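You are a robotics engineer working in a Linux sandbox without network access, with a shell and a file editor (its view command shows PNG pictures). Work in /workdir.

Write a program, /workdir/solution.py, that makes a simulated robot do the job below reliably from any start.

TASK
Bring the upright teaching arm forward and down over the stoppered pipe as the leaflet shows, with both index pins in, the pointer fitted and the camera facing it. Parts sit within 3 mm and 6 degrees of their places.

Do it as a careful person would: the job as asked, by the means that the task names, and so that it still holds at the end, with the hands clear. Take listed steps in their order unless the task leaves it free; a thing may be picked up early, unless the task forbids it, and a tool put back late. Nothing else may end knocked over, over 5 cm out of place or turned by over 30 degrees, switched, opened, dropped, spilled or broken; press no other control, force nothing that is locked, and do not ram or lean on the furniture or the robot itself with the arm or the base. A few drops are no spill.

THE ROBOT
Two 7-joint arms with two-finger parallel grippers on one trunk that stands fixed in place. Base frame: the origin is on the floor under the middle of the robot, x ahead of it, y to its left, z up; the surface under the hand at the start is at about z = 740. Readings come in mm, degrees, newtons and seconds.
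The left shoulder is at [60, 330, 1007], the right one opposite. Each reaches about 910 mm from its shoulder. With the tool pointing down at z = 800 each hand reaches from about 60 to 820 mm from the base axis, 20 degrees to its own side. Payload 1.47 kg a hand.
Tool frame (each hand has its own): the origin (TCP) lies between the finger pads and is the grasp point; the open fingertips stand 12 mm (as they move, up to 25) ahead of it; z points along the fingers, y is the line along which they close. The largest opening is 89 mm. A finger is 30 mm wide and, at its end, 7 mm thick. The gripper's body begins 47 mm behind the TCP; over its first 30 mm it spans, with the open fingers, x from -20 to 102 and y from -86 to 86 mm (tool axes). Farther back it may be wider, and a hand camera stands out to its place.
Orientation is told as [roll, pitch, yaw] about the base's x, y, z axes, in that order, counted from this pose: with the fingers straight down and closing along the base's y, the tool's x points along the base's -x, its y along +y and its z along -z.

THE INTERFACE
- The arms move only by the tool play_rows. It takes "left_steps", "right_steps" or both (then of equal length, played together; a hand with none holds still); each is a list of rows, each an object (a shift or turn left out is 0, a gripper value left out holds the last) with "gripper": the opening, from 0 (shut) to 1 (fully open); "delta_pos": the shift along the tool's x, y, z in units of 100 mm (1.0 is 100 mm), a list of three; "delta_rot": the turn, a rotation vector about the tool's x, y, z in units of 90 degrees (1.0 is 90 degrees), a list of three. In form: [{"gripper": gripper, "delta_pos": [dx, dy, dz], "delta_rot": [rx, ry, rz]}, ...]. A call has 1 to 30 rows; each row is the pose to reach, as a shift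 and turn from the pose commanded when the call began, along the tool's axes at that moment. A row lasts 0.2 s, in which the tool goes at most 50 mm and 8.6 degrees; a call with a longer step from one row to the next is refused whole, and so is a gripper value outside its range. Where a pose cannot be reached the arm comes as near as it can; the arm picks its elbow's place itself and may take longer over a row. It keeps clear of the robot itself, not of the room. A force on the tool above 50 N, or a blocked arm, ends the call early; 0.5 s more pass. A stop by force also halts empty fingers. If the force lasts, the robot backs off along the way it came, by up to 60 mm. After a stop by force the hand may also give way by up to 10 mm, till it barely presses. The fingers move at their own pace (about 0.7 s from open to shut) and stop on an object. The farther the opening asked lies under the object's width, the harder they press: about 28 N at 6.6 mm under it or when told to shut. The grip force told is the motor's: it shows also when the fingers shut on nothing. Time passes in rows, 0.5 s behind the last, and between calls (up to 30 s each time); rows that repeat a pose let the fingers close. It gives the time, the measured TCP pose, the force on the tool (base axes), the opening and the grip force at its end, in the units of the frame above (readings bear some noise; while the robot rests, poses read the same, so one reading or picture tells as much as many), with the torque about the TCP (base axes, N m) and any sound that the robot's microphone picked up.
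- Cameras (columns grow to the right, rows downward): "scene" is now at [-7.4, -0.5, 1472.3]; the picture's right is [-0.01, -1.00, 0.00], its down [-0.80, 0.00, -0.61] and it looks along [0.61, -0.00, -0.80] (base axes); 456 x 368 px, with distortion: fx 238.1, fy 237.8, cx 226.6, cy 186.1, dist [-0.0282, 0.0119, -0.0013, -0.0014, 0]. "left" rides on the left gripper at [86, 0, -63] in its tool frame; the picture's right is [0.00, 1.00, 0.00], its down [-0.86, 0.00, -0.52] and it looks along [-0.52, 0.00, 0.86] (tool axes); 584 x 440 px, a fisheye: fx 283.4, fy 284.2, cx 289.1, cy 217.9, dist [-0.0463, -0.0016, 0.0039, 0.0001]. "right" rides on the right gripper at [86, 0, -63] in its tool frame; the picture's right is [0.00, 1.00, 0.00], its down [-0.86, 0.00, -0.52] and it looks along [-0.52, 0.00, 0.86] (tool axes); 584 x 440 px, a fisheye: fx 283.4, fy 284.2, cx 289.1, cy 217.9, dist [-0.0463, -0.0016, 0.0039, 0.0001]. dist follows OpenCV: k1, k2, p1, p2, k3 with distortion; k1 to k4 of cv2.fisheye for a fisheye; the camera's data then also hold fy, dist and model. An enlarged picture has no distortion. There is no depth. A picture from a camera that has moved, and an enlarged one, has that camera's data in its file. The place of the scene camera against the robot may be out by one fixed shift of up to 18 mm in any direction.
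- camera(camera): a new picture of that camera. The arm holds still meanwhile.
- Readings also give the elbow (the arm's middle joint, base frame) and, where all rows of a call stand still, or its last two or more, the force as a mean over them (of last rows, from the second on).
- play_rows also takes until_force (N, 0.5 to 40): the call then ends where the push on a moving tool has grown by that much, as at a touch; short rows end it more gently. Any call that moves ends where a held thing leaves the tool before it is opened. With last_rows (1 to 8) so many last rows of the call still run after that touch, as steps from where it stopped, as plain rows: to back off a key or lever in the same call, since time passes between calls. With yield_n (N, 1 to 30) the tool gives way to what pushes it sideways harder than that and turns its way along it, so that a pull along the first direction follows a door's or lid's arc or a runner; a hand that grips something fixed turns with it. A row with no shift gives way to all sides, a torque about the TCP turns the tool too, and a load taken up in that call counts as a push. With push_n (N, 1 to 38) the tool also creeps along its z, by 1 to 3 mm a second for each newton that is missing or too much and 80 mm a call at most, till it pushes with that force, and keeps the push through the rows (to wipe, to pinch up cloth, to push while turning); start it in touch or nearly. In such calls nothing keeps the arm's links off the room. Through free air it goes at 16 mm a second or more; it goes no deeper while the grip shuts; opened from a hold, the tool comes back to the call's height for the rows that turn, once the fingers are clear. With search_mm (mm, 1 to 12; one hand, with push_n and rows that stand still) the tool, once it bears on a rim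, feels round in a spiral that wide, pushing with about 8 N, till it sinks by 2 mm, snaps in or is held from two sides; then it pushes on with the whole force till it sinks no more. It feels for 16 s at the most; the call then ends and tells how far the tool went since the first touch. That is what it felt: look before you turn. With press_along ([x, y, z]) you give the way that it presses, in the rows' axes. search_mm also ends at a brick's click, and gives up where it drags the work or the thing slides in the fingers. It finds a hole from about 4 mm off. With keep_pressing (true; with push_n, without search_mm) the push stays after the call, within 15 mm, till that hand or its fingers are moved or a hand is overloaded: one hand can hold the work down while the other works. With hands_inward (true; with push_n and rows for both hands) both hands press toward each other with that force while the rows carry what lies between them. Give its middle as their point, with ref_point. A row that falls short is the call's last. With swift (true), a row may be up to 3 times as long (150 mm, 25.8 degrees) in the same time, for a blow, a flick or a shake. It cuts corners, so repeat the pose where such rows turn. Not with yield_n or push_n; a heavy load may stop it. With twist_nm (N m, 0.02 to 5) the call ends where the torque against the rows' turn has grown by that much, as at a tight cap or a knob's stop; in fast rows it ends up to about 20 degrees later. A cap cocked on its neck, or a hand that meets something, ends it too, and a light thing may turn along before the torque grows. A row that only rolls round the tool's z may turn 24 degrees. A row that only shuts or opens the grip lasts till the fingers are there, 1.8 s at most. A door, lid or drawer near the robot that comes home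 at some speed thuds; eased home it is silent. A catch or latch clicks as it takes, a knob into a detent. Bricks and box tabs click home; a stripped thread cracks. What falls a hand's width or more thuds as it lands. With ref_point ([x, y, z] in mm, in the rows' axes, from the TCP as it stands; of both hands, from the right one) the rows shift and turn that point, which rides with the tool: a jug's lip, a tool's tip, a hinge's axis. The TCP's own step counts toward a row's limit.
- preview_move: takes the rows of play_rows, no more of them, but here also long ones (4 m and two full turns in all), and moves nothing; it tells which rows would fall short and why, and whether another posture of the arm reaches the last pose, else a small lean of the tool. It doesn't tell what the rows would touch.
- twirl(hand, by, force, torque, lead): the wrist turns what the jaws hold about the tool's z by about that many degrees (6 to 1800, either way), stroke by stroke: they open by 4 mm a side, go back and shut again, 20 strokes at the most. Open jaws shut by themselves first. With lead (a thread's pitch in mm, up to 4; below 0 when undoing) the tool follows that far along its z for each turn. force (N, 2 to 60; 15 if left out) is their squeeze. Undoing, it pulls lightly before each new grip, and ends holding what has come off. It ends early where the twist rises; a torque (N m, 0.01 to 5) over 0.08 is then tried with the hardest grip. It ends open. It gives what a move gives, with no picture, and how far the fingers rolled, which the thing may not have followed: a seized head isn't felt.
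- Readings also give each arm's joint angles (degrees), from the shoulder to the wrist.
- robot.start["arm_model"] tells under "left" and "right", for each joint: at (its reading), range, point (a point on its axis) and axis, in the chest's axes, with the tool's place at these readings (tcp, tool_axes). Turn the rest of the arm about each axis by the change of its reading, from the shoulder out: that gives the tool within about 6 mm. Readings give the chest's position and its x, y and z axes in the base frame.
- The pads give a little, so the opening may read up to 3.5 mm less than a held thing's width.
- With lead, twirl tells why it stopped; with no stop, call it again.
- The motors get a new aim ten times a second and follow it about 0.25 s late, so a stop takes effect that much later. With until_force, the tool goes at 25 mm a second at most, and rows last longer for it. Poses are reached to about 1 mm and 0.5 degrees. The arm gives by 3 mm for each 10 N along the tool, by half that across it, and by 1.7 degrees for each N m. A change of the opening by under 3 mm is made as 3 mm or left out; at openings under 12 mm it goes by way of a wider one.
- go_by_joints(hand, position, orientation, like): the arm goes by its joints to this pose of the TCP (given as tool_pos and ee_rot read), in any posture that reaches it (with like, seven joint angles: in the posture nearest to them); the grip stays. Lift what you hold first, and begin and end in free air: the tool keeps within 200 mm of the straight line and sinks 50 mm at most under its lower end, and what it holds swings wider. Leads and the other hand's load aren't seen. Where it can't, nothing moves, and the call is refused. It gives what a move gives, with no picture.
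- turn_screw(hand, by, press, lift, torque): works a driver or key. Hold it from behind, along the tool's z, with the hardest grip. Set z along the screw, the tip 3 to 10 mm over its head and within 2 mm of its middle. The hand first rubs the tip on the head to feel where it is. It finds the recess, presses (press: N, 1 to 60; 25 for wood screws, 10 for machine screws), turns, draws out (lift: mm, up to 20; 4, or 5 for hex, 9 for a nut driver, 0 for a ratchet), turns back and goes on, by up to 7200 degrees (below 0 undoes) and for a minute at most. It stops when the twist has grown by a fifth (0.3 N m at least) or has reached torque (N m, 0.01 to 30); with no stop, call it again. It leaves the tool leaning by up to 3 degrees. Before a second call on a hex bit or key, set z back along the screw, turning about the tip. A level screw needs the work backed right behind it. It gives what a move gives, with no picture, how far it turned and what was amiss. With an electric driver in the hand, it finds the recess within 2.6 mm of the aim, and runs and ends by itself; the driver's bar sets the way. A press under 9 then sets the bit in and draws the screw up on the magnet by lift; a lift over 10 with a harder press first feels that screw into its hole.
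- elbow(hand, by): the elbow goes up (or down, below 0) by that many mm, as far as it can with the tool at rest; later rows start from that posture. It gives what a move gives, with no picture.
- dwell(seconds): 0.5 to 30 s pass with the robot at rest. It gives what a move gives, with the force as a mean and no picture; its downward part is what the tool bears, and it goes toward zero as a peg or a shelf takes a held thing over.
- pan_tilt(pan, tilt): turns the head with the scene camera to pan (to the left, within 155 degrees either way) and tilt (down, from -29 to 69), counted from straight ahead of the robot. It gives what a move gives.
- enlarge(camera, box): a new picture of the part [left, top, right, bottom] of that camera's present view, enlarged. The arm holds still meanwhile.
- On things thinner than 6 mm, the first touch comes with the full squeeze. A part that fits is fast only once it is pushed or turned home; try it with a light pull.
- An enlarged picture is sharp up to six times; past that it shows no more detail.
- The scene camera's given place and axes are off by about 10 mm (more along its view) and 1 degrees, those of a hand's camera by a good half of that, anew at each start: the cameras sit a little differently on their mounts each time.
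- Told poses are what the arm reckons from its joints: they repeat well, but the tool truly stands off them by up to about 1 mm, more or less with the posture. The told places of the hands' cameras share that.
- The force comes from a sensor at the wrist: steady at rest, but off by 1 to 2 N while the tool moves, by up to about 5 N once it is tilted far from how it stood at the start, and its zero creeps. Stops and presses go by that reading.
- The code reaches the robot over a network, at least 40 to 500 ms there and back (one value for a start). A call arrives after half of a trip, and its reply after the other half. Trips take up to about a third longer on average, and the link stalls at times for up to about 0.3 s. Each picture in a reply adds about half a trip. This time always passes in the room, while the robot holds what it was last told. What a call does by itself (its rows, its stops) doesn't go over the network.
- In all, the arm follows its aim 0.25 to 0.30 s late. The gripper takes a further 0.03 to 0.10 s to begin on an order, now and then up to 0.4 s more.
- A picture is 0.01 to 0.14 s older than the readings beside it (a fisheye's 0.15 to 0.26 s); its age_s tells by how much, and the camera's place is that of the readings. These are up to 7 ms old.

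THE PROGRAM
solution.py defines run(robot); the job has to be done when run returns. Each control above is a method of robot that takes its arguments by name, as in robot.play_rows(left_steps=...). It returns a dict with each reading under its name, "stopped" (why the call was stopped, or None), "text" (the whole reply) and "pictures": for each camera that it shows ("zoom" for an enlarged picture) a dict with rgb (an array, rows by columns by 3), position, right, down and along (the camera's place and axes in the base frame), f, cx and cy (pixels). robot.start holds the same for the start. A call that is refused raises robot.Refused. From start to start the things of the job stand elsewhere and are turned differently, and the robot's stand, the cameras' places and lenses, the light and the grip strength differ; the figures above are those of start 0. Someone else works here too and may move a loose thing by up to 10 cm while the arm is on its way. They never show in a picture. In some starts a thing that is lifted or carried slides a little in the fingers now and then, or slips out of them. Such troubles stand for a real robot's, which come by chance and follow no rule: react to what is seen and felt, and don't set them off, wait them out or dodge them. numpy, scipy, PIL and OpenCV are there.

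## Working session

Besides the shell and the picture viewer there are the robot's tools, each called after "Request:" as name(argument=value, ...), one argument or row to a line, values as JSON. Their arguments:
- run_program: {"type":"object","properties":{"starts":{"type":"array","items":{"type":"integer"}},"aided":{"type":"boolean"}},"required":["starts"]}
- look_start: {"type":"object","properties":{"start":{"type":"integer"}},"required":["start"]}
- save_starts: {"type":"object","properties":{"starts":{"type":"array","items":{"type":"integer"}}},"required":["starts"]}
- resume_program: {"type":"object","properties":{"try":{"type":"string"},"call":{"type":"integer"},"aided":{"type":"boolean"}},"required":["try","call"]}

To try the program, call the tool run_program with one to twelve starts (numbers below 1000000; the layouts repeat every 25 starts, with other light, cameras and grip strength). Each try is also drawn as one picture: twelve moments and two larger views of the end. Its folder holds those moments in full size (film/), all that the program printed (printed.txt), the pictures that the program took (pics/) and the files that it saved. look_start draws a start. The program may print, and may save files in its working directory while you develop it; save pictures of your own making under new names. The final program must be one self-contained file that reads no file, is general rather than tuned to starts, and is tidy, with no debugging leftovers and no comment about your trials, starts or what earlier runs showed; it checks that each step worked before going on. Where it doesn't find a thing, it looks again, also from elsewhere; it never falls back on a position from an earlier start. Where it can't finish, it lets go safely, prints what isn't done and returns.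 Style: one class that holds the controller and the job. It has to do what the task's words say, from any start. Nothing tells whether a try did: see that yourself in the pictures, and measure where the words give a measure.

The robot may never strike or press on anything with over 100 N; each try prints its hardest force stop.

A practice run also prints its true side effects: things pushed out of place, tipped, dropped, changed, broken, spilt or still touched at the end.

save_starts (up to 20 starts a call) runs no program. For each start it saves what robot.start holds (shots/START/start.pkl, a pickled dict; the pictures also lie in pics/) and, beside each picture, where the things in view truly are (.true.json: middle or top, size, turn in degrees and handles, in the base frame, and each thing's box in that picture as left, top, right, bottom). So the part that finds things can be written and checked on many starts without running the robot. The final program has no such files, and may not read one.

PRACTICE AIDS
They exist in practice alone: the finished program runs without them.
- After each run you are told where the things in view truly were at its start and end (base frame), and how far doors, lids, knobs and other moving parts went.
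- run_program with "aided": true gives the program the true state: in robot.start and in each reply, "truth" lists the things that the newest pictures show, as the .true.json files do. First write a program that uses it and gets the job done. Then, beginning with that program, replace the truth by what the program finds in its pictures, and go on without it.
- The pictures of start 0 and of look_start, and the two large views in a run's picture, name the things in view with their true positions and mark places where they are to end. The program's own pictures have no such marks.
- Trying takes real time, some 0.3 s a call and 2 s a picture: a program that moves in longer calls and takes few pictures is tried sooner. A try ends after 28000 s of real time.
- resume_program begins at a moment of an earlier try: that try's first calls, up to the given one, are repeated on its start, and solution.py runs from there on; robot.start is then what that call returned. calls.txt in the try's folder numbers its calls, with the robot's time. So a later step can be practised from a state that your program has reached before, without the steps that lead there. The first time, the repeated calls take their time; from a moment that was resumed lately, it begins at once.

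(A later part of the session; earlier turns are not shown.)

```bash
cd /workdir; cat src/a_head.py src/b_models.py
```

```text
"""Sets up the teaching arm as its leaflet shows.

Order of work: pipe, stopper, upper arm, forearm, wrist, two index pins, pointer, mast camera.
Things are found by fitting their outlines to the hand cameras' pictures, and every route is
played through on a model of the arm before it is driven. Lengths are mm, angles degrees.
"""
from functools import lru_cache
from itertools import product

import cv2
import numpy as np
from numpy.linalg import inv, norm
from scipy.optimize import least_squares
from scipy.spatial import ConvexHull
from scipy.spatial.transform import Rotation

# ---------------------------------------------------------------------------------- geometry

X, Y, Z = EYE = np.eye(3)


def turn(axis, angle):
    """Rotation matrix about a unit axis."""
    x, y, z = axis
    k = np.array([[0, -z, y], [z, 0, -x], [-y, x, 0]])
    a = np.radians(angle)
    return EYE + np.sin(a) * k + (1 - np.cos(a)) * k @ k


def pose(place=(0, 0, 0), axes=EYE):
    """4 x 4 transform."""
    t = np.eye(4)
    t[:3, :3], t[:3, 3] = axes, place
    return t


def nudge(six):
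    """Transform of a shift and a rotation vector."""
    angle = norm(six[3:6])
    return pose(six[:3], turn(six[3:6] / angle, angle) if angle else EYE)


def apply(t, points):
    return np.asarray(points, float) @ t[:3, :3].T + t[:3, 3]


def unit(vector):
    return vector / norm(vector)


def angle_between(a, b):
    return np.degrees(np.arccos(np.clip(a @ b, -1, 1)))


def apart(a, b):
    """Distance and angle between two poses."""
    cosine = (np.trace(a[:3, :3].T @ b[:3, :3]) - 1) / 2
    return norm(a[:3, 3] - b[:3, 3]), np.degrees(np.arccos(np.clip(cosine, -1, 1)))


def sweep(a, b, step=40.0, long_way=False):
    """Evenly spaced poses from a (left out) to b, rolling either way round the tool's z."""
    change = a[:3, :3].T @ b[:3, :3]
    quat = Rotation.from_matrix(change).as_quat()
    roll = (2 * np.degrees(np.arctan2(quat[2], quat[3])) + 180) % 360 - 180
    lean = Rotation.from_matrix(change @ turn(Z, -roll)).as_rotvec(degrees=True)
    if long_way:
        roll -= np.copysign(360, roll)
    shift = b[:3, 3] - a[:3, 3]
    count = int(max(norm(shift) / step, np.hypot(roll, norm(lean)) / 8)) + 1
    return [pose(a[:3, 3] + s * shift, a[:3, :3] @ nudge(np.r_[0, 0, 0, s * lean])[:3, :3] @ turn(Z, s * roll))
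            for s in np.arange(1, count + 1) / count]


def box(xs, ys, zs):
    return np.array(list(product(xs, ys, zs)), float)


def drum(radius, ends, axis=2, at=(0, 0), sides=20):
    """Corners of a prism along a coordinate axis; with one end, of a flat disc."""
    a = np.arange(sides) * 2 * np.pi / sides
    rims = [np.insert(np.c_[at[0] + r * np.cos(a), at[1] + r * np.sin(a)], axis, end, axis=1)
            for r, end in zip(np.broadcast_to(radius, len(ends)), ends)]
    return np.vstack(rims)


def chamfered(radius, low, high, cut, sides=20):
    """Corners of a prism along z with its rims cut."""
    return drum((radius - cut, radius, radius, radius - cut), (low, low + cut, high - cut, high), sides=sides)


def moved(t, shapes):
    """A shape is the corners of a convex body and its colour; one with no colour only hides."""
    return [(apply(t, corners), colour) for corners, colour in shapes]


def solid(corners):
    """Face planes and bounds of a convex body; None for a flat one."""
    if len(corners) < 6 or np.linalg.svd(corners - corners.mean(0), compute_uv=False)[2] < 1e-6:
        return None
    return np.unique(ConvexHull(corners).equations.round(5), axis=0), corners.min(0), corners.max(0)


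def solids(shapes):
    return [body for body in (solid(corners) for corners, _ in shapes) if body]


def skin(corners, gap):
    """Points spread over the faces of an eight-cornered body."""
    cell = corners.reshape(2, 2, 2, 3)
    counts = [int(norm(np.diff(cell, axis=k), axis=-1).max() / gap) + 2 for k in range(3)]
    grid = box(*(np.linspace(0, 1, n) for n in counts))
    grid = grid[((grid == 0) | (grid == 1)).any(1)]
    u, v, w = (np.c_[1 - share, share] for share in grid.T)
    return np.einsum('ni,nj,nk,ijkc->nc', u, v, w, cell)


def clearance(points, bodies, most=40.0):
    """Least distance from the points to the bodies, counted up to a limit."""
    points = points.reshape(-1, 3)
    first, last = points.min(0), points.max(0)
    for faces, low, high in bodies:
        if (first < high + most).all() and (last > low - most).all():
            near = points[((points > low - most) & (points < high + most)).all(1)]
            if len(near):
                most = max(0, min(most, (near @ faces[:, :3].T + faces[:, 3]).max(1).min()))
    return most


def hidden(origin, points, body, margin=0.5, short=4.0):
    """Which of the points lie behind a body, seen from the origin."""
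    faces, low, high = body
    lengths = norm(points - origin, axis=1)
    rays = (points - origin) / lengths[:, None]
    middle = (low + high) / 2 - origin
    near = middle @ middle - (rays @ middle) ** 2 < (norm(high - low) / 2 + margin) ** 2
    slope = rays[near] @ faces[:, :3].T
    cut = (margin - faces[:, :3] @ origin - faces[:, 3]) / np.where(abs(slope) < 1e-9, 1e-9, slope)
    enter = np.where(slope <= -1e-9, cut, 0).max(1, initial=0)
    leave = np.where(slope > -1e-9, cut, np.inf).min(1, initial=np.inf)
    near[near] = enter < np.minimum(leave, lengths[near] - short)
    return near


# ------------------------------------------------------------------------------------ models

HANDS = ('left', 'right')
DOWN = np.diag([-1.0, 1.0, -1.0])  # tool axes with the fingers straight down
WIDEST = 88.9
PARKED = {'left': pose((320, 350, 1080), DOWN), 'right': pose((320, -390, 1080), DOWN)}
EASY_JOINTS = [55, -55, -35, 130, -30, 100, -145]
JOINT_MARGINS = [[6, 6, 6, 25, 6, 6, 6], [-6] * 7]
TABLE = 740.0

# The kit's frame has its origin on the table under the shoulder, and x along the joints' axes.
ANGLES = np.array([40.0, 70.0, 70.0])
KIT_PLAY = (1.2, 1.2, 1.2, 0, 0, 0, 0.6, 0.8, 1.5)  # how far a close look may move the kit and its joints
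JOINTS = ('upper arm', 'forearm', 'wrist')
PLATE, RING, SOCKET = 12.0, (0.0, -164.7), (45.0, -215.0)
ON_PLATE = ((-70, -240), (70, 60))
BENCH = ((-420, -560), (290, 470))
SHOULDER_HOLE = pose((-22, 0, 82), turn(X, 40)) @ pose((0, 0, 30))
ELBOW_HOLE = pose((11, 0, 110), turn(X, 70)) @ pose((0, 0, 30))
BUSHING = [(drum(7.5, (-0.6,), 0), 'yellow'), (drum(3.7, (-0.7,), 0), 'dark')]
BASE = [
    (box((-70, 70), (-240, 60), (0, PLATE)), None),
    (box((-69.8, 69.8), (-239, 60), (PLATE,)), 'warm'),
    *((box((x - 1.5, x + 1.5), (-240, 60), (12.1,)), 'dark') for x in (-50, -25, 0, 25, 50)),
    *((drum(5, (PLATE, 15.5), at=at, sides=12), 'dark')
      for at in ((-60, 50), (-60, -230), (60, 50), (60, -150))),
    (drum(22, (PLATE, 19.8), at=RING), 'dark'),
    (box((-11.9, 11.9), (-11.9, 11.9), (PLATE, 29.7)) + (*SOCKET, 0), 'blue'),
    (box((-5.5, 5.5), (-5.5, 5.5), (29.9,)) + (*SOCKET, 0), 'dark'),
    (drum(42, (PLATE, 17)), None), (drum(36, (17, 36)), None), (drum(36.2, (36, 41)), 'red'),
    (drum(41.2, (-22, -12), 0, (0, 82), 24), 'plain'), (drum(11.9, (-25.4, -22), 0, (0, 82)), 'dark'),
    (drum(26, (12, 22), 0, (0, 82)), None), (drum(19, (22, 56), 0, (0, 82)), None),
    *moved(SHOULDER_HOLE, BUSHING)]
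LINKS = [
    [(np.vstack([drum(20, (-12, 11), 0), drum(20, (-12, 11), 0, (0, 110))]), 'plain'),
     (drum(12.9, (-14.2, -12), 0, (0, 110)), 'red'), (drum(41, (11.1, 21), 0, (0, 110), 24), 'plain'),
     *moved(ELBOW_HOLE, BUSHING)],
    [(np.vstack([drum(18, (22, 42), 0), drum(14, (22, 42), 0, (0, 100))]), 'plain'),
     (drum(15, (42, 56), 0), None), (drum(11, (10, 22), 0, (0, 100)), None)],
    [(drum(11.9, (-11.8, 29.7)), 'dark'), (drum(12.2, (24, 29)), 'red'), (drum(4.5, (-12,)), 'dark')]]
LEAFLET = [(np.vstack([box((-8, 170), (-220, 220), (0,)), box((140, 170), (-220, 220), (270,))]), None)]
HOLDER = [(box((-22, 22), (-21, 89), (0, 28)), 'plain')]
FURNITURE = [(box(*sides), None) for sides in (
    ((-460, 400), (-1200, 500), (-100, -6)),  # bench top
    ((330, 500), (-1200, 900), (0, 900)),  # wall
    ((-350, 400), (490, 900), (-100, 350)),  # tool chest
    ((-200, 400), (-1200, -580), (0, 70)), ((100, 400), (-1200, -570), (0, 330)))]  # air trainer
HEAD_MAST = [(box((-150, 40), (-70, 70), (600, 1550)), None)]

CAMERA_HEAD = np.vstack([box(*np.outer((24, 11, 10) - 1.8 * (1 - axis), (-1, 1))) for axis in EYE])

# A part's frame has its origin at the end that goes in first, and z from there to where it is
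# gripped. body: its coloured shape; grip: how far along z, and how far the fingertips reach past
# that; rests: (pitch, roll, odds) as it may stand or lie.
PARTS = {
    'pipe': dict(
        shapes=[(chamfered(16, 0, 36, 0.4), 'grey'), (drum(12.5, (36.1,)), 'dark'), (drum(12.5, (-0.1,)), 'dark')],
        body=0, width=31, grip=(23, 9), rests=[(0, 0, 1), (90, 0, 0.85)]),
    'stopper': dict(
        shapes=[(drum((10.5, 11.5), (0, 8)), 'lime'), (chamfered(16, 8, 17, 0.5), 'lime')],
        body=1, width=32, grip=(12.5, 4), rests=[(0, 0, 1), (180, 0, 0.88), (60, 0, 0.85)]),
    'pin': dict(
        shapes=[(drum((1.2, 2.9, 2.9), (0, 3, 28)), 'plain'), (chamfered(9.5, 28, 56, 1, 6), 'yellow')],
        body=1, width=18, grip=(55, 7), rests=[(90, 0, 1)]),
    'pointer': dict(
        shapes=[(drum((0.5, 3.9, 3.9), (0, 8, 83)), 'plain'), (chamfered(9, 83, 105, 1.4), 'red')],
        body=1, width=18, grip=(94, 8.5), rests=[(0, 0, 1), (84, 0, 0.9)]),
    'camera': dict(
        shapes=[(box((-4.9, 4.9), (-4.9, 4.9), (0, 50)), 'plain'), (CAMERA_HEAD + 60 * Z, 'dark'),
                *((drum(5.5, (11, 12.8), 1, (x, 60), 12), 'cyan') for x in (-13, 13))],
        body=1, width=48, grip=(60, 9), rests=[(0, 0, 1), (90, 0, 1), (90, 180, 0.9), (69, 90, 0.85), (69, 270, 0.85)])}
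# What is fitted: its kind, how deep it goes into its seat, and the hand that does it best.
SEATS = {'pipe': ('pipe', 8, 'left'), 'stopper': ('stopper', 8, 'left'),
         'shoulder pin': ('pin', 28, 'left'), 'elbow pin': ('pin', 28, 'left'),
         'pointer': ('pointer', 83, 'right'), 'camera': ('camera', 18, 'right')}


def levelled(kit):
    """A pose set down flat on the table."""
    return pose((*kit[:2, 3], TABLE), spin_of(kit))


def link_frames(kit, angles):
    frames = [kit]
    for length, angle in zip((82, 110, 100), angles):
        frames.append(frames[-1] @ pose((0, 0, length), turn(X, angle)))
    return frames[1:]


def kit_shapes(kit, angles):
    frames = [kit] + link_frames(kit, angles)
    return [shape for t, shapes in zip(frames, [BASE] + LINKS) for shape in moved(t, shapes)]


def seat_of(name, kit, angles):
    """Where a part belongs."""
    upper, _, wrist = link_frames(kit, angles)
    inward = pose((28, 0, 0), turn(Y, -90))
    return {'pipe': kit @ pose((*RING, PLATE)), 'stopper': kit @ pose((*RING, PLATE + 28)),
            'shoulder pin': kit @ SHOULDER_HOLE @ inward, 'elbow pin': upper @ ELBOW_HOLE @ inward,
            'pointer': wrist @ pose((0, 0, 71), turn(X, 180)),
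            'camera': kit @ pose((*SOCKET, PLATE))}[name]


def fingertip(opening):
    """How far the fingertips stand ahead of the TCP."""
    return np.interp(opening, [0, 13, 27, 45, 67, 89], [25, 25.5, 25.4, 23.8, 19.8, 12.5])


def hand_shapes(opening):
    """Gripper body and fingers in the tool's frame."""
    tip, half = fingertip(opening), opening / 2
    bodies = [box((-22, 33), (-54, 54), (-150, -44))]
    link = box((-15, 15), (half / 2, half * 0.8 + 54), (tip - 62, tip - 40))
    link[1::2, 1] = np.tile([half, half + 16], 2)
    finger = (box((-15, 15), (half, half + 7.5), (tip - 48, tip)),
              box((-15, 15), (half, half + 14), (tip - 50, tip - 10)),
              link, box((-15, 15), (half / 2, half * 0.8 + 54), (-85, tip - 62)))
    bodies += [corners * (1, side, 1) for side in (1, -1) for corners in finger]
    return [(corners, None) for corners in bodies]


@lru_cache(maxsize=None)
def hand_points(opening, gap):
    """Points on the gripper and its camera."""
    body, *fingers = (corners for corners, _ in hand_shapes(opening))
    camera = box((72, 114), (-17, 17), (-100, -58)), box((30, 80), (-10, 10), (-150, -90))
    return np.vstack([skin(corners, gap) for corners in fingers]
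                     + [skin(corners, max(gap, 14)) for corners in (body, *camera)])


def resting(kind, pitch, roll):
    """A part's pose as it lies on a level top, with its body over the origin."""
    part = PARTS[kind]
    t = pose(axes=turn(X, pitch) @ turn(Z, roll))
    corners = [corners for corners, _ in moved(t, part['shapes'])]
    t[:2, 3] = -corners[part['body']].mean(0)[:2]
    t[2, 3] = -np.vstack(corners)[:, 2].min() + (4 if (kind, pitch) == ('pointer', 0) else 0)
    return t


def middle_of(kind, place):
    return apply(place, PARTS[kind]['shapes'][PARTS[kind]['body']][0].mean(0))


def misfit(kind, off):
    """How far a part's body is from its place, given its pose against its seat."""
    return middle_of(kind, off) - middle_of(kind, pose())


def spin_of(t):
    """The part of a turn that is about z."""
    return turn(Z, np.degrees(np.arctan2(t[1, 0] - t[0, 1], t[0, 0] + t[1, 1])))


def grasp_of(kind, place, across, tilt):
    """Tool pose that closes along a level line on a resting part, leaning about that line."""
    part = PARTS[kind]
    axes = turn(across, tilt) @ np.c_[np.cross(Z, across), across, -Z]
    along, inset = part['grip']
    tip = fingertip(part['width'])
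    tool = pose(apply(place, (0, 0, along)), axes) @ pose((9 * axes[2, 0], 0, inset - tip))
    floor = min(corners[:, 2].min() for corners, _ in moved(place, part['shapes']))
    sunk = floor + 1.5 - apply(tool, [(-15, 0, tip), (15, 0, tip)])[:, 2].min()
    return tool @ pose((0, 0, max(sunk, 0) / axes[2, 2]))


def within(points, bounds):
    flat = np.asarray(points)[..., :2]
    return ((flat > bounds[0]) & (flat < bounds[1])).all(-1)
```

```bash
cd /workdir; cat src/d_motion.py
```

```text
class TeachingArmJob:
    """Drives both arms through the leaflet's steps. A step that goes wrong raises RuntimeError."""

    def __init__(self, robot):
        self.robot = robot
        self.troubles = (RuntimeError, robot.Refused)
        self.state = dict(robot.start)
        self.chest = pose(self.state['chest position'], np.transpose(self.state['chest axes']))
        self.aim = {hand: self.tool(hand) for hand in HANDS}  # the poses last commanded
        self.aim_known = dict.fromkeys(HANDS, False)
        self.lens = {hand: robot.start['pictures'][hand] for hand in HANDS}
        self.told_eye = {hand: inv(self.tool(hand)) @ told_pose(self.lens[hand]) for hand in HANDS}
        self.eye = dict(self.told_eye)  # each hand's camera in its tool's frame, as calibrated
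        self.kit, self.angles, self.lead = None, np.zeros(3), np.zeros(3)
        self.leaflet_place, self.leaflet, self.holder = None, [], []
        self.loose = []  # (score, kind, place) of the parts lying about
        self.fitted = {}  # the parts in their seats, by name, with their poses against these
        self.hand = self.name = self.kind = self.held = None  # the hand at work, what it holds and how

    # -------------------------------------------------------------------------------- moving

    def call(self, control, **arguments):
        reply = getattr(self.robot, control)(**arguments)
        self.state.update(reply)
        return reply

    def tool(self, hand):
        roll, pitch, yaw = self.state[hand + '_ee_rot']
        return pose(self.state[hand + '_tool_pos'],
                    turn(Z, yaw) @ turn(Y, pitch) @ turn(X, roll) @ DOWN)

    def joints(self, hand):
        return np.array(self.state[hand + '_joint angles'], float)

    def opening(self):
        return self.state[self.hand + '_opening']

    def drive(self, path, opening=None, **options):
        """Plays poses as rows of the working hand. Tells why it was stopped, or None."""
        hand = self.hand
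        for first in range(0, len(path), 21):
            goals, rows = path[first:first + 21], []
            for goal in goals:
                change = inv(self.aim[hand]) @ goal
                spin = Rotation.from_matrix(change[:3, :3]).as_rotvec(degrees=True)
                rows.append(dict(delta_pos=(change[:3, 3] / 100).tolist(), delta_rot=(spin / 90).tolist()))
                if opening is not None:
                    rows[-1]['gripper'] = min(opening / WIDEST, 1.0)
            stopped = self.call('play_rows', **{hand + '_steps': rows}, **options)['stopped']
            self.aim[hand], tool = goals[-1], self.tool(hand)
            distance, angle = apart(goals[-1], tool)
            if stopped or distance > 4 or angle > 2.5 or 'push_n' in options:
                nearest = min(goals, key=lambda goal: sum(apart(goal, tool)))
                self.aim[hand] = pose(tool[:3, 3], nearest[:3, :3]) if apart(nearest, tool)[1] < 1 else tool
                self.aim_known[hand] = False
                self.check_grip()
                return stopped or 'the arm fell short'
            self.check_grip()
        return None

    def slide(self, goal, step=15.0, **options):
        """Goes straight to a pose. Tells why it was stopped, or None."""
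        return self.drive(sweep(self.aim[self.hand], goal, step) + [goal], **options)

    def shift(self, way, step=15.0, **options):
        return self.slide(pose(way) @ self.aim[self.hand], step, **options)

    def set_fingers(self, opening):
        self.call('play_rows', **{self.hand + '_steps': [dict(gripper=min(opening / WIDEST, 1.0))]})

    def close_on(self, width):
        """Shuts the fingers gently, and tells whether they hold something this wide."""
        self.set_fingers(width + 5)
        self.set_fingers(0)
        return abs(self.opening() - width + 0.5) < 3.5

    def check_grip(self):
        if self.held is not None and self.opening() < 12:
            self.held = None
            raise RuntimeError(f'the {self.kind} slipped out of the fingers')

    def go_by_joints(self, goal, like):
        orientation = Rotation.from_matrix(goal[:3, :3] @ DOWN).as_euler('xyz', degrees=True)
        reply = self.call('go_by_joints', hand=self.hand, position=goal[:3, 3].tolist(),
                          orientation=orientation.tolist(), like=[float(a) for a in like])
        self.aim_known[self.hand] = not reply['stopped']
        self.aim[self.hand] = self.tool(self.hand) if reply['stopped'] else goal

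    def park(self):
        """Takes the working hand aside, into an easy posture."""
        if self.kit is None:
            self.slide(PARKED[self.hand], 40, opening=WIDEST)
        else:
            self.travel(PARKED[self.hand], WIDEST)
        self.go_by_joints(PARKED[self.hand], EASY_JOINTS)

    def use(self, hand):
        if self.hand not in (None, hand):
            self.park()
        self.hand = hand

    def travel(self, goal, opening, path=None):
        """Takes the working hand to a pose by a clear route."""
        hand, bodies = self.hand, self.obstacles(self.hand)
        if path is None:
            widest = max(opening or 0, self.opening())
            plan = self.route(hand, self.joints(hand), self.aim[hand], [goal],
                              self.hull(widest, self.kind, self.held), bodies)
            if plan is None:
                raise RuntimeError(f'no clear route for the {hand} hand')
            path = plan[0]
        for posture in self.eased(hand, self.joints(hand), bodies)[1:]:
            self.go_by_joints(self.aim[hand], posture)
        stopped = self.drive(path, opening)
        if stopped:
            raise RuntimeError(f'the {hand} hand did not arrive: {stopped}')
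        if not self.aim_known[hand]:
            self.go_by_joints(goal, self.joints(hand))

    # ------------------------------------------------------------------------------ planning

    def chain(self, hand, joints):
        """The tool's pose, and a point on each joint's axis and that axis, for these joint angles."""
        model = self.state['arm_model'][hand]
        axes, origin, points, lines = self.chest[:3, :3], self.chest[:3, 3], [], []
        for point, axis, angle in zip(model['point'], model['axis'], joints - model['at']):
            points.append(origin + axes @ point)
            lines.append(axes @ axis)
            axes = axes @ turn(unit(np.array(axis)), angle)
            origin = points[-1] - axes @ point
        tool = pose(origin + axes @ model['tcp'], axes @ np.transpose(model['tool_axes']))
        return tool, np.array(points), np.array(lines)

    def reach(self, hand, joints, goal):
        """The nearest joint angles for a pose close by, or None if a joint runs out.

        With them come the middles of the links, and how the joints move the tool there.
        """
        low, high = np.transpose(self.state['arm_model'][hand]['range']) + JOINT_MARGINS
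        angles = joints
        for _ in range(2):
            tool, points, lines = self.chain(hand, angles)
            slopes = np.hstack([np.cross(lines, tool[:3, 3] - points) / 300, lines]).T
            spin = goal[:3, :3] @ tool[:3, :3].T
            miss = np.r_[(goal - tool)[:3, 3] / 300, (spin - spin.T)[[2, 0, 1], [1, 2, 0]] / 2]
            angles = angles + np.degrees(slopes.T @ np.linalg.solve(slopes @ slopes.T + 1e-4 * np.eye(6), miss))
        if ((angles < np.minimum(low, joints - 0.1)) | (angles > np.maximum(high, joints + 0.1))
                | (abs(angles - joints) > 20)).any():
            return None
        links = np.vstack([np.linspace(points[3], points[5], 8), apply(tool, [(0, 0, -195), (0, 0, -260)])])
        return angles, links, slopes

    def follow(self, hand, joints, path):
        """The joint angles at the end of a path and the middles of the links on the way, or None."""
        links = []
        for goal in path:
            reached = self.reach(hand, joints, goal)
            if reached is None:
                return None
            joints = reached[0]
            links.append(reached[1])
        return joints, np.vstack(links)

    def eased(self, hand, joints, bodies):
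        """Postures, from this one on, that swing the elbow to its easy place with the tool at rest."""
        postures, tool = [joints], self.chain(hand, joints)[0]
        reached = self.reach(hand, joints, tool)
        while reached and abs(joints[2] - EASY_JOINTS[2]) > (20 if postures[1:] else 40):
            free = np.linalg.svd(reached[2])[2][-1]
            if abs(free[2]) < 0.25:
                break
            reached = self.reach(hand, joints + free * np.copysign(20, free[2] * (EASY_JOINTS[2] - joints[2])), tool)
            if not reached or clearance(reached[1], bodies, 80) < 65:
                break
            joints = reached[0]
            postures.append(joints)
        return postures

    def scenery(self, angles=None):
        """Shapes of the kit with what is fitted to it, and of the leaflet."""
        angles = self.angles if angles is None else angles
        return kit_shapes(self.kit, angles) + self.leaflet + self.fitted_shapes(self.kit, angles)

    def fitted_shapes(self, kit, angles, but=()):
        return [(corners, None) for name, off in self.fitted.items() if name not in but
                for corners, _ in moved(seat_of(name, kit, angles) @ off, PARTS[SEATS[name][0]]['shapes'])]

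    def obstacles(self, hand, but=None, angles=None):
        """All that a hand has to keep clear of; the other arm is taken to be parked."""
        shapes = self.scenery(angles) + self.holder + moved(self.kit, FURNITURE) + HEAD_MAST
        for _, kind, place in self.loose:
            if place is not but:
                shapes += moved(place, PARTS[kind]['shapes'])
        other = PARKED[HANDS[hand == 'left']]
        return solids(shapes + moved(other, [(box((-60, 150), (-90, 90), (-320, 20)), None)]))

    @staticmethod
    def hull(opening, kind=None, held=None):
        """Points on a hand and on what it holds."""
        points = [hand_points(int(opening), 22)]
        if held is not None:
            points += [apply(held, skin(box(*zip(corners.min(0), corners.max(0))), 16))
                       for corners, _ in PARTS[kind]['shapes']]
        return np.vstack(points)

    @staticmethod
    def leeway(poses, opening, bodies):
        """The room that a hand has at these poses; the pads, being known best, count 6 mm more."""
        points = hand_points(int(opening), 6)
        pads, rest = (clearance(np.array([apply(t, part) for t in poses]), bodies, 16)
                      for part in (points[points[:, 2] > 5], points[points[:, 2] <= 5]))
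        return min(pads + 6, rest) if pads > 1 else 0

    def exits(self, start):
        """Ways from a pose out into free air, each a list of poses."""
        x, y, z = apply(inv(self.kit), start[:3, 3])
        high, front, side = max(z, 150), min(x, -190), max(y, 220) if y > -60 else min(y, -400)
        ways = ([], [(x, y, high)], [(front, y, z)], [(x, y, high), (front, y, high)],
                [(x, y, high + 110)], [(x, y, high + 110), (front, y, high + 110)],
                [(x, side, high)], [(x, side, high), (front, side, high)])
        return [[pose(apply(self.kit, place), start[:3, :3]) for place in way]
                for way in dict.fromkeys(tuple(dict.fromkeys([(x, y, z)] + way)) for way in ways)]

    def route(self, hand, joints, start, goals, points, bodies):
        """A clear path to the first goal from which the arm can go on through the others.

        Gives that path and the joint angles at the last goal, or None.
        """
        wrists = np.array([apply(goal, (0, 0, -247)) for goal in (goals[0], goals[-1])])
        if norm(wrists - self.chain(hand, joints)[1][0], axis=1).max() > 790:
            return None
        ends = [(t[:3, 3], clearance(apply(t, points), bodies) - 2) for t in (start, goals[0])]

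        def clear(corners, wanted, long_way=False):
            poses = [t for a, b in zip(corners, corners[1:]) for t in sweep(a, b, 16, long_way)]
            needs = [min(wanted, *(room if norm(t[:3, 3] - end) < 70 else wanted for end, room in ends))
                     for t in poses]
            return all(clearance(np.array([apply(t, points) for t, n in zip(poses, needs) if n == need]),
                                 bodies, need) >= need for need in set(needs) if need > 0)

        def length(ways):
            places = np.array([t[:3, 3] for t in ways[0] + ways[1][::-1]])
            return norm(np.diff(places, axis=0), axis=1).sum() + 20 * len(places)

        joints = self.eased(hand, joints, bodies)[-1]
        onward = [t for a, b in zip(goals, goals[1:]) for t in sweep(a, b)]
        tries = {False: 5, True: 3}
        for wanted in (20, 9):
            outs, ins = ([way for way in self.exits(t) if clear(way, wanted)] for t in (start, goals[0]))
            for (out, back), long_way in product(sorted(product(outs, ins), key=length), tries):
                if not tries[long_way] or not clear([out[-1], back[-1]], wanted, long_way):
                    continue
                corners, path = out + back[::-1], []
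                for a, b in zip(corners, corners[1:]):
                    path += sweep(a, b, 40, long_way and a is out[-1]) + [b, b]
                followed = self.follow(hand, joints, path + onward)
                if followed is None:
                    tries[long_way] -= 1
                elif clearance(followed[1], bodies, 80) > 55 + wanted / 2:
                    return path, followed[0]
        return None
```

```bash
cd /workdir; cat src/f_job.py
```

```text
    # ------------------------------------------------------------------------ picking things up

    def find(self, name):
        """The place of a loose part, looking round the bench for it if none is known."""
        kind, _, side = SEATS[name]
        spots = [(x, y) for y in (-170, 60, -400, 290) for x in (-200, 60)]
        looks = [(hand, (x, y, 0), heading, 20, 400) for headings in ((5, -5), (70, -70)) for x, y in spots
                 for hand, heading in zip(HANDS, headings) if (y > -100) == (hand == 'left')]
        looks.sort(key=lambda look: look[0] != self.hand)
        for look in [None] + looks:
            if any(old[1] == kind for old in self.loose):
                break
            self.use(look[0] if look else self.hand)
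            if look is None or self.look_from(*look[1:]):
                self.survey(self.snap())
        found = [old for old in self.loose if old[1] == kind]
        if not found:
            raise RuntimeError(f'the {kind} was not found')
        return max(found, key=lambda old: old[0] + old[2][1, 3] / (700 if side == 'left' else -700))[2]

    def grasps(self, kind, place, start, bodies):
        """(across, tilt, opening) of the grasps that have room, the handiest first."""
        upright, options = abs(place[2, 2]) > 0.9, []
        if kind == 'camera':
            lines = [min(place[:3, :2].T, key=lambda line: abs(line[2]) - 0.3 * (line @ place[:3, 0]))]
        elif upright:
            lines = [turn(Z, yaw) @ Y for yaw in range(0, 180, 15)]
        else:
            lines = [np.cross(Z, place[:3, 2])]
        tilts = (0,) if kind == 'pin' else (0, 15, -15) if upright else (20, -20, 40, -40, 0)
        for line, sign, tilt in product(lines, (1, -1), tilts):
            across = sign * unit(line * (1, 1, 0))
            grasp = grasp_of(kind, place, across, tilt)
            for opening in PARTS[kind]['width'] + np.array([22, 11]):
                room = self.leeway([grasp, grasp @ pose((0, 0, -30)), grasp @ pose((0, 0, -65))], opening, bodies)
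                if room > 4:
                    cost = (4 * max(12 - room, 0) - opening + apart(start, grasp)[1] / 10
                            + abs(tilt) * 2 * upright)
                    options.append((cost, (across, tilt, opening)))
                    if room >= 12:
                        break
        return [grasp for _, grasp in sorted(options, key=lambda option: option[0])]

    def plan_pick(self, name, place):
        """A hand, a grasp and a path to it; if it can be, one from which the part goes into its seat."""
        kind, _, first = SEATS[name]
        for direct, hand in product((True, False), (first, HANDS[first == 'left'])):
            start, joints, bodies = self.aim[hand], self.joints(hand), self.obstacles(hand, place)
            around, tries = self.obstacles(hand), 10
            for grasp in self.grasps(kind, place, start, bodies):
                tool = grasp_of(kind, place, *grasp[:2])
                held, lifted = inv(tool) @ place, pose(Z * 55) @ tool
                placings = self.placings(name, held, lifted, bodies, direct)
                if not placings or not tries:
                    continue
                tries -= 1
                plan = self.route(hand, joints, start, [tool @ pose((0, 0, -65)), tool, lifted],
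                                  self.hull(max(grasp[2], self.state[hand + '_opening'])), around)
                if plan and self.plan_placing(hand, plan[1], lifted, kind, held, placings, bodies):
                    return hand, grasp, plan[0]
        raise RuntimeError(f'the {kind} lies out of reach')

    def examine(self, kind, place):
        """Takes a close look at a loose part and gives its exact place, or None if it is gone."""
        middle = middle_of(kind, place)
        self.forget(middle)
        pictures = self.zoom((middle, 130))
        found = [guess for picture in pictures for guess in self.detect(picture)
                 if guess[1] == kind and norm(middle_of(kind, guess[2]) - middle) < 30]
        if not found:
            self.survey(self.snap())
            return None
        score, _, place = max(found, key=lambda guess: guess[0])
        spin = 0 if abs(place[2, 2]) > 0.99 and kind != 'camera' else 12
        lean = 1.5 if kind == 'pointer' else 0.5
        thing = kind, place, pose(middle_of(kind, place)), (5, 5, 0.2, lean, lean, spin)
        _, _, (place,), _ = self.refine(pictures, [thing], reaches=(7, 4, 2, 1))
        self.loose.append((score, kind, place))
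        return place

    def take(self, name, grasp, opening, place):
        """Feels its way to a grasp and shuts the fingers on the part."""
        kind, hover = SEATS[name][0], self.aim[self.hand]
        self.slide(grasp @ pose((0, 0, -45)))
        if self.slide(grasp, 4, until_force=6) or not self.close_on(PARTS[kind]['width']):
            self.set_fingers(opening)
            self.slide(hover)
            raise RuntimeError(f'the fingers missed the {kind}')
        self.name, self.kind, self.held = name, kind, inv(self.tool(self.hand)) @ place

    def fetch(self, name):
        """Finds a part, looks at it again from just above, and picks it up."""
        kind = SEATS[name][0]
        for _ in range(6):
            place = self.find(name)
            hand, (across, tilt, opening), path = self.plan_pick(name, place)
            self.use(hand)
            self.travel(path[-1], opening, path)
            seen = self.examine(kind, place)
            if seen is None or norm(seen[:3, 3] - place[:3, 3]) > 15 or angle_between(seen[:3, 2], place[:3, 2]) > 20:
                continue
            if kind == 'camera' and apart(seen, place)[1] > 20:
                continue
            if kind == 'camera' or abs(seen[2, 2]) < 0.9:
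                across = unit((seen[:3, :3] @ place[:3, :3].T @ across) * (1, 1, 0))
            grasp = grasp_of(kind, seen, across, tilt)
            if self.leeway([grasp], opening, self.obstacles(hand, seen)) < 2:
                continue
            self.forget(middle_of(kind, seen))
            self.take(name, grasp, opening, seen)
            self.shift(Z * 55, 8)
            return
        raise RuntimeError(f'the {kind} could not be picked up')

    # ------------------------------------------------------------------------ putting things in

    def free_spot(self, bodies):
        """A spot on the bench in front of the kit, with room all round and within both hands' reach."""
        spots = apply(self.kit, box((-160, -200, -240), range(-400, 120, 40), (0,)))
        bodies = [body for body in bodies if body[2][2] > self.kit[2, 3]]
        return max(spots, key=lambda spot: clearance(spot + Z * 10, bodies, 110) - abs(spot[1]) / 8)

    def placings(self, name, held, start, bodies, direct):
        """Poses for a held part that leave the hand room: in its seat, or else resting on the bench.

        Each comes with the way out of it, its depth, and how far short of it the hand has to let go.
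        """
        (kind, depth, _), seat = SEATS[name], seat_of(name, self.kit, self.angles)
        if direct:
            spins = range(0, 360, 360 if kind == 'camera' else 15)
            targets, out = [seat @ pose(axes=turn(Z, spin)) for spin in spins], seat[:3, 2]
        else:
            rests = [resting(kind, *rest[:2]) for rest in PARTS[kind]['rests'][kind == 'pointer':]]
            rest = next((r for r in rests if (r @ inv(held))[2, 2] < -0.3), rests[0])
            spot, depth, out = self.free_spot(bodies), 0, Z
            targets = [pose(spot, turn(Z, yaw)) @ rest for yaw in range(0, 360, 15)]
        options = []
        for target in targets:
            tool = target @ inv(held)
            overlook = ((tool @ self.eye['left'])[:3, 3] - target[:3, 3]) @ out - depth
            if tool[2, 2] > 0.1 or overlook < 25:
                continue
            for short in (0, 15, 16.5, 18) if direct and kind == 'pin' else (0,):
                room = self.leeway([pose(out * d) @ tool for d in (short, short + 25)],
                                   PARTS[kind]['width'] + 8, bodies)
                if room > 3:
                    cost = (4 * max(14 - room, 0) + apart(start, tool)[1] / 10 + angle_between(tool[:3, 2], -Z)
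                            + angle_between(target[:3, 2], seat[:3, 2]) / 3 + 6 * short)
                    options.append((cost, (target, out, depth, short)))
                    break
        return [placing for _, placing in sorted(options, key=lambda option: option[0])]

    def plan_placing(self, hand, joints, start, kind, held, placings, bodies):
        """The first placing that the arm can reach, and the path to just before it; or None."""
        points = self.hull(PARTS[kind]['width'], kind, held)
        for target, out, depth, short in placings[:10]:
            tool = target @ inv(held)
            plan = self.route(hand, joints, start, [pose(out * (depth + 22)) @ tool, tool], points, bodies)
            if plan:
                return (target, short), plan[0]
        return None

    def carry(self, direct):
        """Takes the held part to just before its seat, or over a free spot.

        Gives its goal and how far short of that the hand has to let go, or None.
        """
        hand, bodies = self.hand, self.obstacles(self.hand)
        placings = self.placings(self.name, self.held, self.aim[hand], bodies, direct)
        plan = self.plan_placing(hand, self.joints(hand), self.aim[hand], self.kind, self.held, placings, bodies)
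        if plan is None:
            return None
        self.travel(plan[1][-1], None, plan[1])
        return plan[0]

    def sight(self, name=None):
        """Measures how the part sits in the fingers and, in the same picture, where its seat is."""
        kind, tool = self.kind, self.tool(self.hand)
        spreads = np.array([(3, 1.5, 3, 1, 6, 1.5), (0.7, 1.5, 0.5, 1, 1.5, 1)])
        if kind == 'pin':  # its six-sided knob is held by two corners or by two flats
            roll = np.degrees(np.arctan2(self.held[1, 1], self.held[1, 0])) + 30 * (self.opening() < 17.3)
            self.held = self.held @ pose(axes=turn(Z, roll))
            spreads[:, 3 + np.argmax(abs(self.held[:3, 2]))] = 15
        place = tool @ self.held
        frame = pose(middle_of(kind, place), tool[:3, :3])
        spots, things = [(frame[:3, 3] + place[:3, 3]) / 2], []
        if name:
            spots.append(apply(seat_of(name, self.kit, self.angles), (0, 0, SEATS[name][1])))
        if name == 'stopper':
            pipe = seat_of('pipe', self.kit, self.angles)
            things = [('pipe', pipe, pipe, (1.5, 1.5, 0.3, 0, 0, 0))]
        pictures = self.zoom((np.mean(spots, axis=0), 80 + norm(spots[0] - spots[-1])))
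        for spread in spreads:
            kit, angles, places, shares = self.refine(pictures, [(kind, place, frame, spread)] + things,
                                                      KIT_PLAY if name else (0,) * 9, but=[t[0] for t in things])
            if (norm(middle_of(kind, places[0]) - frame[:3, 3]) > 2.5
                    or angle_between(places[0][:3, 2], place[:3, 2]) > 4):
                break
        self.held = inv(tool) @ places[0]
        if name:
            return places[1] @ pose((0, 0, 28)) if things else seat_of(name, kit, angles)

    def put_down(self):
        """Stands the held part on a free spot of the bench."""
        kind, placing = self.kind, self.carry(False)
        if placing is None:
            raise RuntimeError(f'there is nowhere to put the {kind}')
        self.sight()
        tool = placing[0] @ inv(self.held)
        self.slide(pose(Z * 6) @ tool, 6)
        self.slide(pose(Z * -4) @ tool, 0.8, until_force=2.5)
        self.held = None
        self.set_fingers(self.opening() + 5)
        self.set_fingers(self.opening() + 20)
        self.shift(tool[:3, 2] * -65, 10)
        self.loose.append((1, kind, placing[0]))

    def bring(self, name):
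        """Gets a part to just before its seat. Gives how far short of home the hand has to let go."""
        for _ in range(4):
            if self.held is None:
                self.fetch(name)
            placing = self.carry(True)
            if placing:
                return placing[1]
            self.put_down()
        raise RuntimeError(f'no grip on the {name} reaches its seat')

    def in_hand(self, seat):
        """The held part's pose against a seat."""
        return inv(seat) @ self.tool(self.hand) @ self.held

    def line_up(self, name):
        """Brings the held part in line with its seat, just short of it. Gives the seat as seen."""
        depth = SEATS[name][1]
        for gaps in ((12,), (9, 3)):
            seat = self.sight(name)
            spin = EYE if name == 'camera' else spin_of(self.in_hand(seat))
            for gap in gaps:
                self.slide(seat @ pose((0, 0, depth + gap), spin) @ inv(self.held), gap / 2)
        return seat

    def feed(self, name, seat, short=0):
        """Feeds the held part straight into its seat, feeling for the hole if it catches, and lets go."""
        depth, out = SEATS[name][1], seat[:3, 2]

        def gap():
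            return self.in_hand(seat)[2, 3]

        self.fitted[name] = pose((0, 0, short))
        try:
            self.shift(out * (short + (1.2 if name == 'pointer' else 0.3) - gap()),
                       1.5 if depth < 40 else 2.5, until_force=4)
            if gap() > short + 3.5 and name != 'pointer':
                self.drive([self.aim[self.hand]] * 4, push_n=6, search_mm=3,
                           press_along=(-self.held[:3, 2]).tolist())
            if gap() > short + 3.5:
                self.shift(out * (depth + 22 - gap()), 5)
                del self.fitted[name]
                raise RuntimeError(f'the {name} did not go in')
            self.fitted[name], self.held = pose((0, 0, gap()), spin_of(self.in_hand(seat))), None
        finally:
            if self.held is None:
                self.set_fingers(PARTS[self.kind]['width'] + 9)
                self.shift(out * 20, 8)
                self.shift(out * 30)

    def inspect(self, name):
        """Looks how a part sits in its seat, if need be from other sides too.

        Gives the seat as seen, or None if the part is not there.
        """
        (kind, depth, _), sign = SEATS[name], 1 if self.hand == 'left' else -1
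        seat, expected = seat_of(name, self.kit, self.angles), self.fitted[name]
        middle = middle_of(kind, seat @ expected)
        spread = (0.5, 0.5, 3, 3, 3, 20) if kind == 'pin' else (1, 1, 2, 2, 2, 4 * (kind == 'camera'))
        guesses = [expected] + [pose((0, 0, gap), spin_of(expected)) for gap in range(0, min(depth, 25), 5)]
        for view in (None, (10 * sign, 50, 200), (45 * sign, 35, 200)):
            if view and not self.look_from(apply(inv(self.kit), middle), *view):
                continue
            pictures, fits = self.zoom((middle, 110)), []
            for guess in guesses:
                thing = kind, seat @ guess, seat @ pose((0, 0, depth - 6)), spread
                kit, angles, (place,), shares = self.refine(pictures, [thing], KIT_PLAY, but=[name])
                fits.append((shares[0], seat_of(name, kit, angles), place))
                if shares[0] > 0.7:
                    break
            share, seen, place = max(fits, key=lambda fit: fit[0])
            if share > 0.5:
                self.fitted[name] = inv(seen) @ place
                return seen
        print(f'The {name} is not in its seat.')
        del self.fitted[name]
        return None

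    def plan_regrip(self, name):
        """A hand, a grip against the seat and a path for taking a part from behind, along its seat."""
        kind, seat = SEATS[name][0], seat_of(name, self.kit, self.angles)
        place, width = seat @ pose(misfit(kind, self.fitted[name])), PARTS[kind]['width']
        along = fingertip(width) + (36 if kind == 'pin' else np.subtract(*PARTS[kind]['grip']))
        for hand in (self.hand, HANDS[self.hand == 'left']):
            start, bodies, options = self.aim[hand], self.obstacles(hand), []
            for spin, aside in product(range(90, 450, 180 if kind == 'camera' else 10), (0, 8)):
                grip = pose((0, 0, along), turn(Z, spin) @ DOWN) @ pose((aside, 0, 0))
                room = min(self.leeway([seat @ grip], opening, bodies) for opening in (width + 8, width + 18))
                if room > 3:
                    options.append((8 * max(14 - room, 0) + aside + apart(start, place @ grip)[1] / 10, grip))
            for _, grip in sorted(options, key=lambda option: option[0])[:12]:
                plan = self.route(hand, self.joints(hand), start, [place @ grip @ pose((0, 0, -50)), seat @ grip],
                                  self.hull(max(width + 18, self.state[hand + '_opening'])), bodies)
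                if plan:
                    return hand, grip, plan[0]
        raise RuntimeError(f'the {name} cannot be gripped in its seat')

    def reseat(self, name):
        """Takes hold of a part that is not home and feeds it in."""
        (kind, depth, _), (hand, grip, path) = SEATS[name], self.plan_regrip(name)
        opening = PARTS[kind]['width'] + 18
        self.use(hand)
        self.travel(path[-1], opening, path)
        seat = self.inspect(name)
        if seat is None:
            return
        off = self.fitted[name]
        entered = off[2, 3] < depth - 3
        place = seat @ pose(misfit(kind, off) * (Z if entered else 1))
        self.travel(place @ grip @ pose((0, 0, -50)), opening)
        self.take(name, place @ grip, opening, place)
        del self.fitted[name]
        self.feed(name, seat if entered else self.line_up(name))

    def install(self, name):
        """Fits a part, from wherever it is now, and sees that it is home."""
        for tolerance in (1.8, 1.8, 2.3, 2.8, 2.8):
            if name not in self.fitted:
                short = self.bring(name)
                self.feed(name, self.line_up(name), short)
            if self.inspect(name) is not None:
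                off = self.fitted[name]
                if (norm(misfit(SEATS[name][0], off) * (0.7, 0.7, 1)) < tolerance
                        and angle_between(off[:3, 2], Z) < 3 + tolerance):
                    return
                self.reseat(name)
        raise RuntimeError(f'the {name} does not stay in its seat')

    # ------------------------------------------------------------------- setting the kit's joints

    def measure(self):
        """Reads the kit's joint angles from where the hand is."""
        spots = [(frame[:3, 3], 120) for frame in link_frames(self.kit, self.angles)]
        pictures = [self.snap()] + self.zoom(*spots)
        _, angles, _, shares = self.refine(pictures, kit_spread=(1, 1, 1, 0.1, 0.1, 0.1, 3, 3, 5),
                                           reaches=(8, 5, 3, 1.5, 0.8))
        if shares[0] < 0.35:
            raise RuntimeError("the teaching arm's joints could not be read")
        self.angles = angles

    def swing(self, joint):
        """Takes a link by its sides and turns it to the leaflet's angle."""
        self.use('right')
        hand = self.hand
        wanted = np.where(np.arange(3) <= joint, ANGLES + self.lead * (np.arange(3) == joint), self.angles)
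        run_up = wanted - 4 * EYE[joint]  # always ending the same way round makes the lag repeat
        stages = np.vstack([np.linspace(self.angles, run_up, int(abs(run_up - self.angles).max() / 2.5) + 2),
                            np.linspace(run_up, wanted, 3)[1:]])
        depth, radii, width = ((-3, (75,), 40), (32, (64, 58), 31.5), (0, (17,), 24))[joint]
        opening, options = width + 16, []
        checks = [(a, self.obstacles(hand, angles=a)) for a in np.linspace(self.angles, wanted, 3)]
        for radius, roll, tilt in product(radii, (0, 180), (0, -10, 10, -20, 20)):
            grip = pose((depth, 0, radius), turn(X, roll) @ turn(Y, tilt - 90) @ DOWN) @ pose((0, 0, -17))
            room = min(self.leeway([link_frames(self.kit, a)[joint] @ grip @ pose((0, 0, d)) for d in (0, -50)],
                                   opening, bodies) for a, bodies in checks)
            if room > 3:
                options.append((abs(tilt) + 4 * max(12 - room, 0) + roll / 20, grip))
        for _, grip in sorted(options, key=lambda option: option[0]):
            arc = [link_frames(self.kit, a)[joint] @ grip for a in stages]
            hover, away = arc[0] @ pose((0, 0, -60)), arc[-1] @ pose((0, 0, -95))
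            plan = self.route(hand, self.joints(hand), self.aim[hand], [hover, *arc[::3], arc[-1], away],
                              self.hull(max(opening, self.opening())), checks[0][1])
            if plan:
                break
        else:
            raise RuntimeError(f'the {JOINTS[joint]} is out of reach')
        self.travel(hover, opening, plan[0])
        if self.slide(arc[0], 5, until_force=6) or not self.close_on(width):
            self.set_fingers(opening)
            self.slide(hover)
            self.measure()
            raise RuntimeError(f'the fingers missed the {JOINTS[joint]}')
        stopped = self.drive(arc[1:] + arc[-1:] * 2, until_force=15)
        self.angles = stages[np.argmin([apart(t, self.tool(hand))[1] for t in arc])] if stopped else wanted
        self.set_fingers(width + 6)
        self.set_fingers(opening)
        self.shift(self.aim[hand][:3, 2] * -95)
        self.measure()
        if not stopped:
            self.lead[joint] = np.clip(self.lead[joint] + 0.9 * (ANGLES - self.angles)[joint], -3, 3)

    def true_up(self):
        """Corrects the joints till they stand as the leaflet says."""
        for _ in range(6):
            wrong = np.flatnonzero(abs(self.angles - ANGLES) > (0.6, 0.8, 1.2))
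            if not len(wrong):
                return
            self.swing(wrong[-1])
        if (abs(self.angles - ANGLES) > (1, 1.3, 2)).any():
            raise RuntimeError("the teaching arm's joints do not stay at their angles")

    # ------------------------------------------------------------------------------- the job

    def prepare(self):
        for hand in HANDS:
            self.hand = hand
            self.park()
        self.hand = None
        self.find_kit()
        self.calibrate()

    def persist(self, step, *arguments):
        """Does a step, trying again from what is then seen if it goes wrong."""
        for _ in range(5):
            try:
                return step(*arguments)
            except self.troubles as trouble:
                print(f'Trying again: {trouble}.')
        return step(*arguments)

    def steps(self):
        """The name, the method and the arguments of each step, in the leaflet's order."""
        steps = [('finding the kit', self.prepare)]
        steps += [(name, self.install, name) for name in ('pipe', 'stopper')]
        steps += [(name, self.swing, joint) for joint, name in enumerate(JOINTS)]
        steps += [('joint angles', self.true_up)]
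        steps += [(name, self.install, name) for name in ('shoulder pin', 'elbow pin', 'pointer', 'camera')]
        return steps

    def work(self):
        steps = self.steps()
        try:
            while steps:
                self.persist(*steps[0][1:])
                steps.pop(0)
            print('The teaching arm is set up.')
        except self.troubles as trouble:
            print(f'Giving up: {trouble}. Not done: {", ".join(step[0] for step in steps)}.')
        self.stand_back()

    def stand_back(self):
        """Puts down what is still held and takes the hand clear."""
        try:
            if self.held is not None:
                self.put_down()
            self.park()
        except self.troubles as trouble:
            print(f'The hand could not be taken clear: {trouble}.')


def run(robot):
    TeachingArmJob(robot).work()
```

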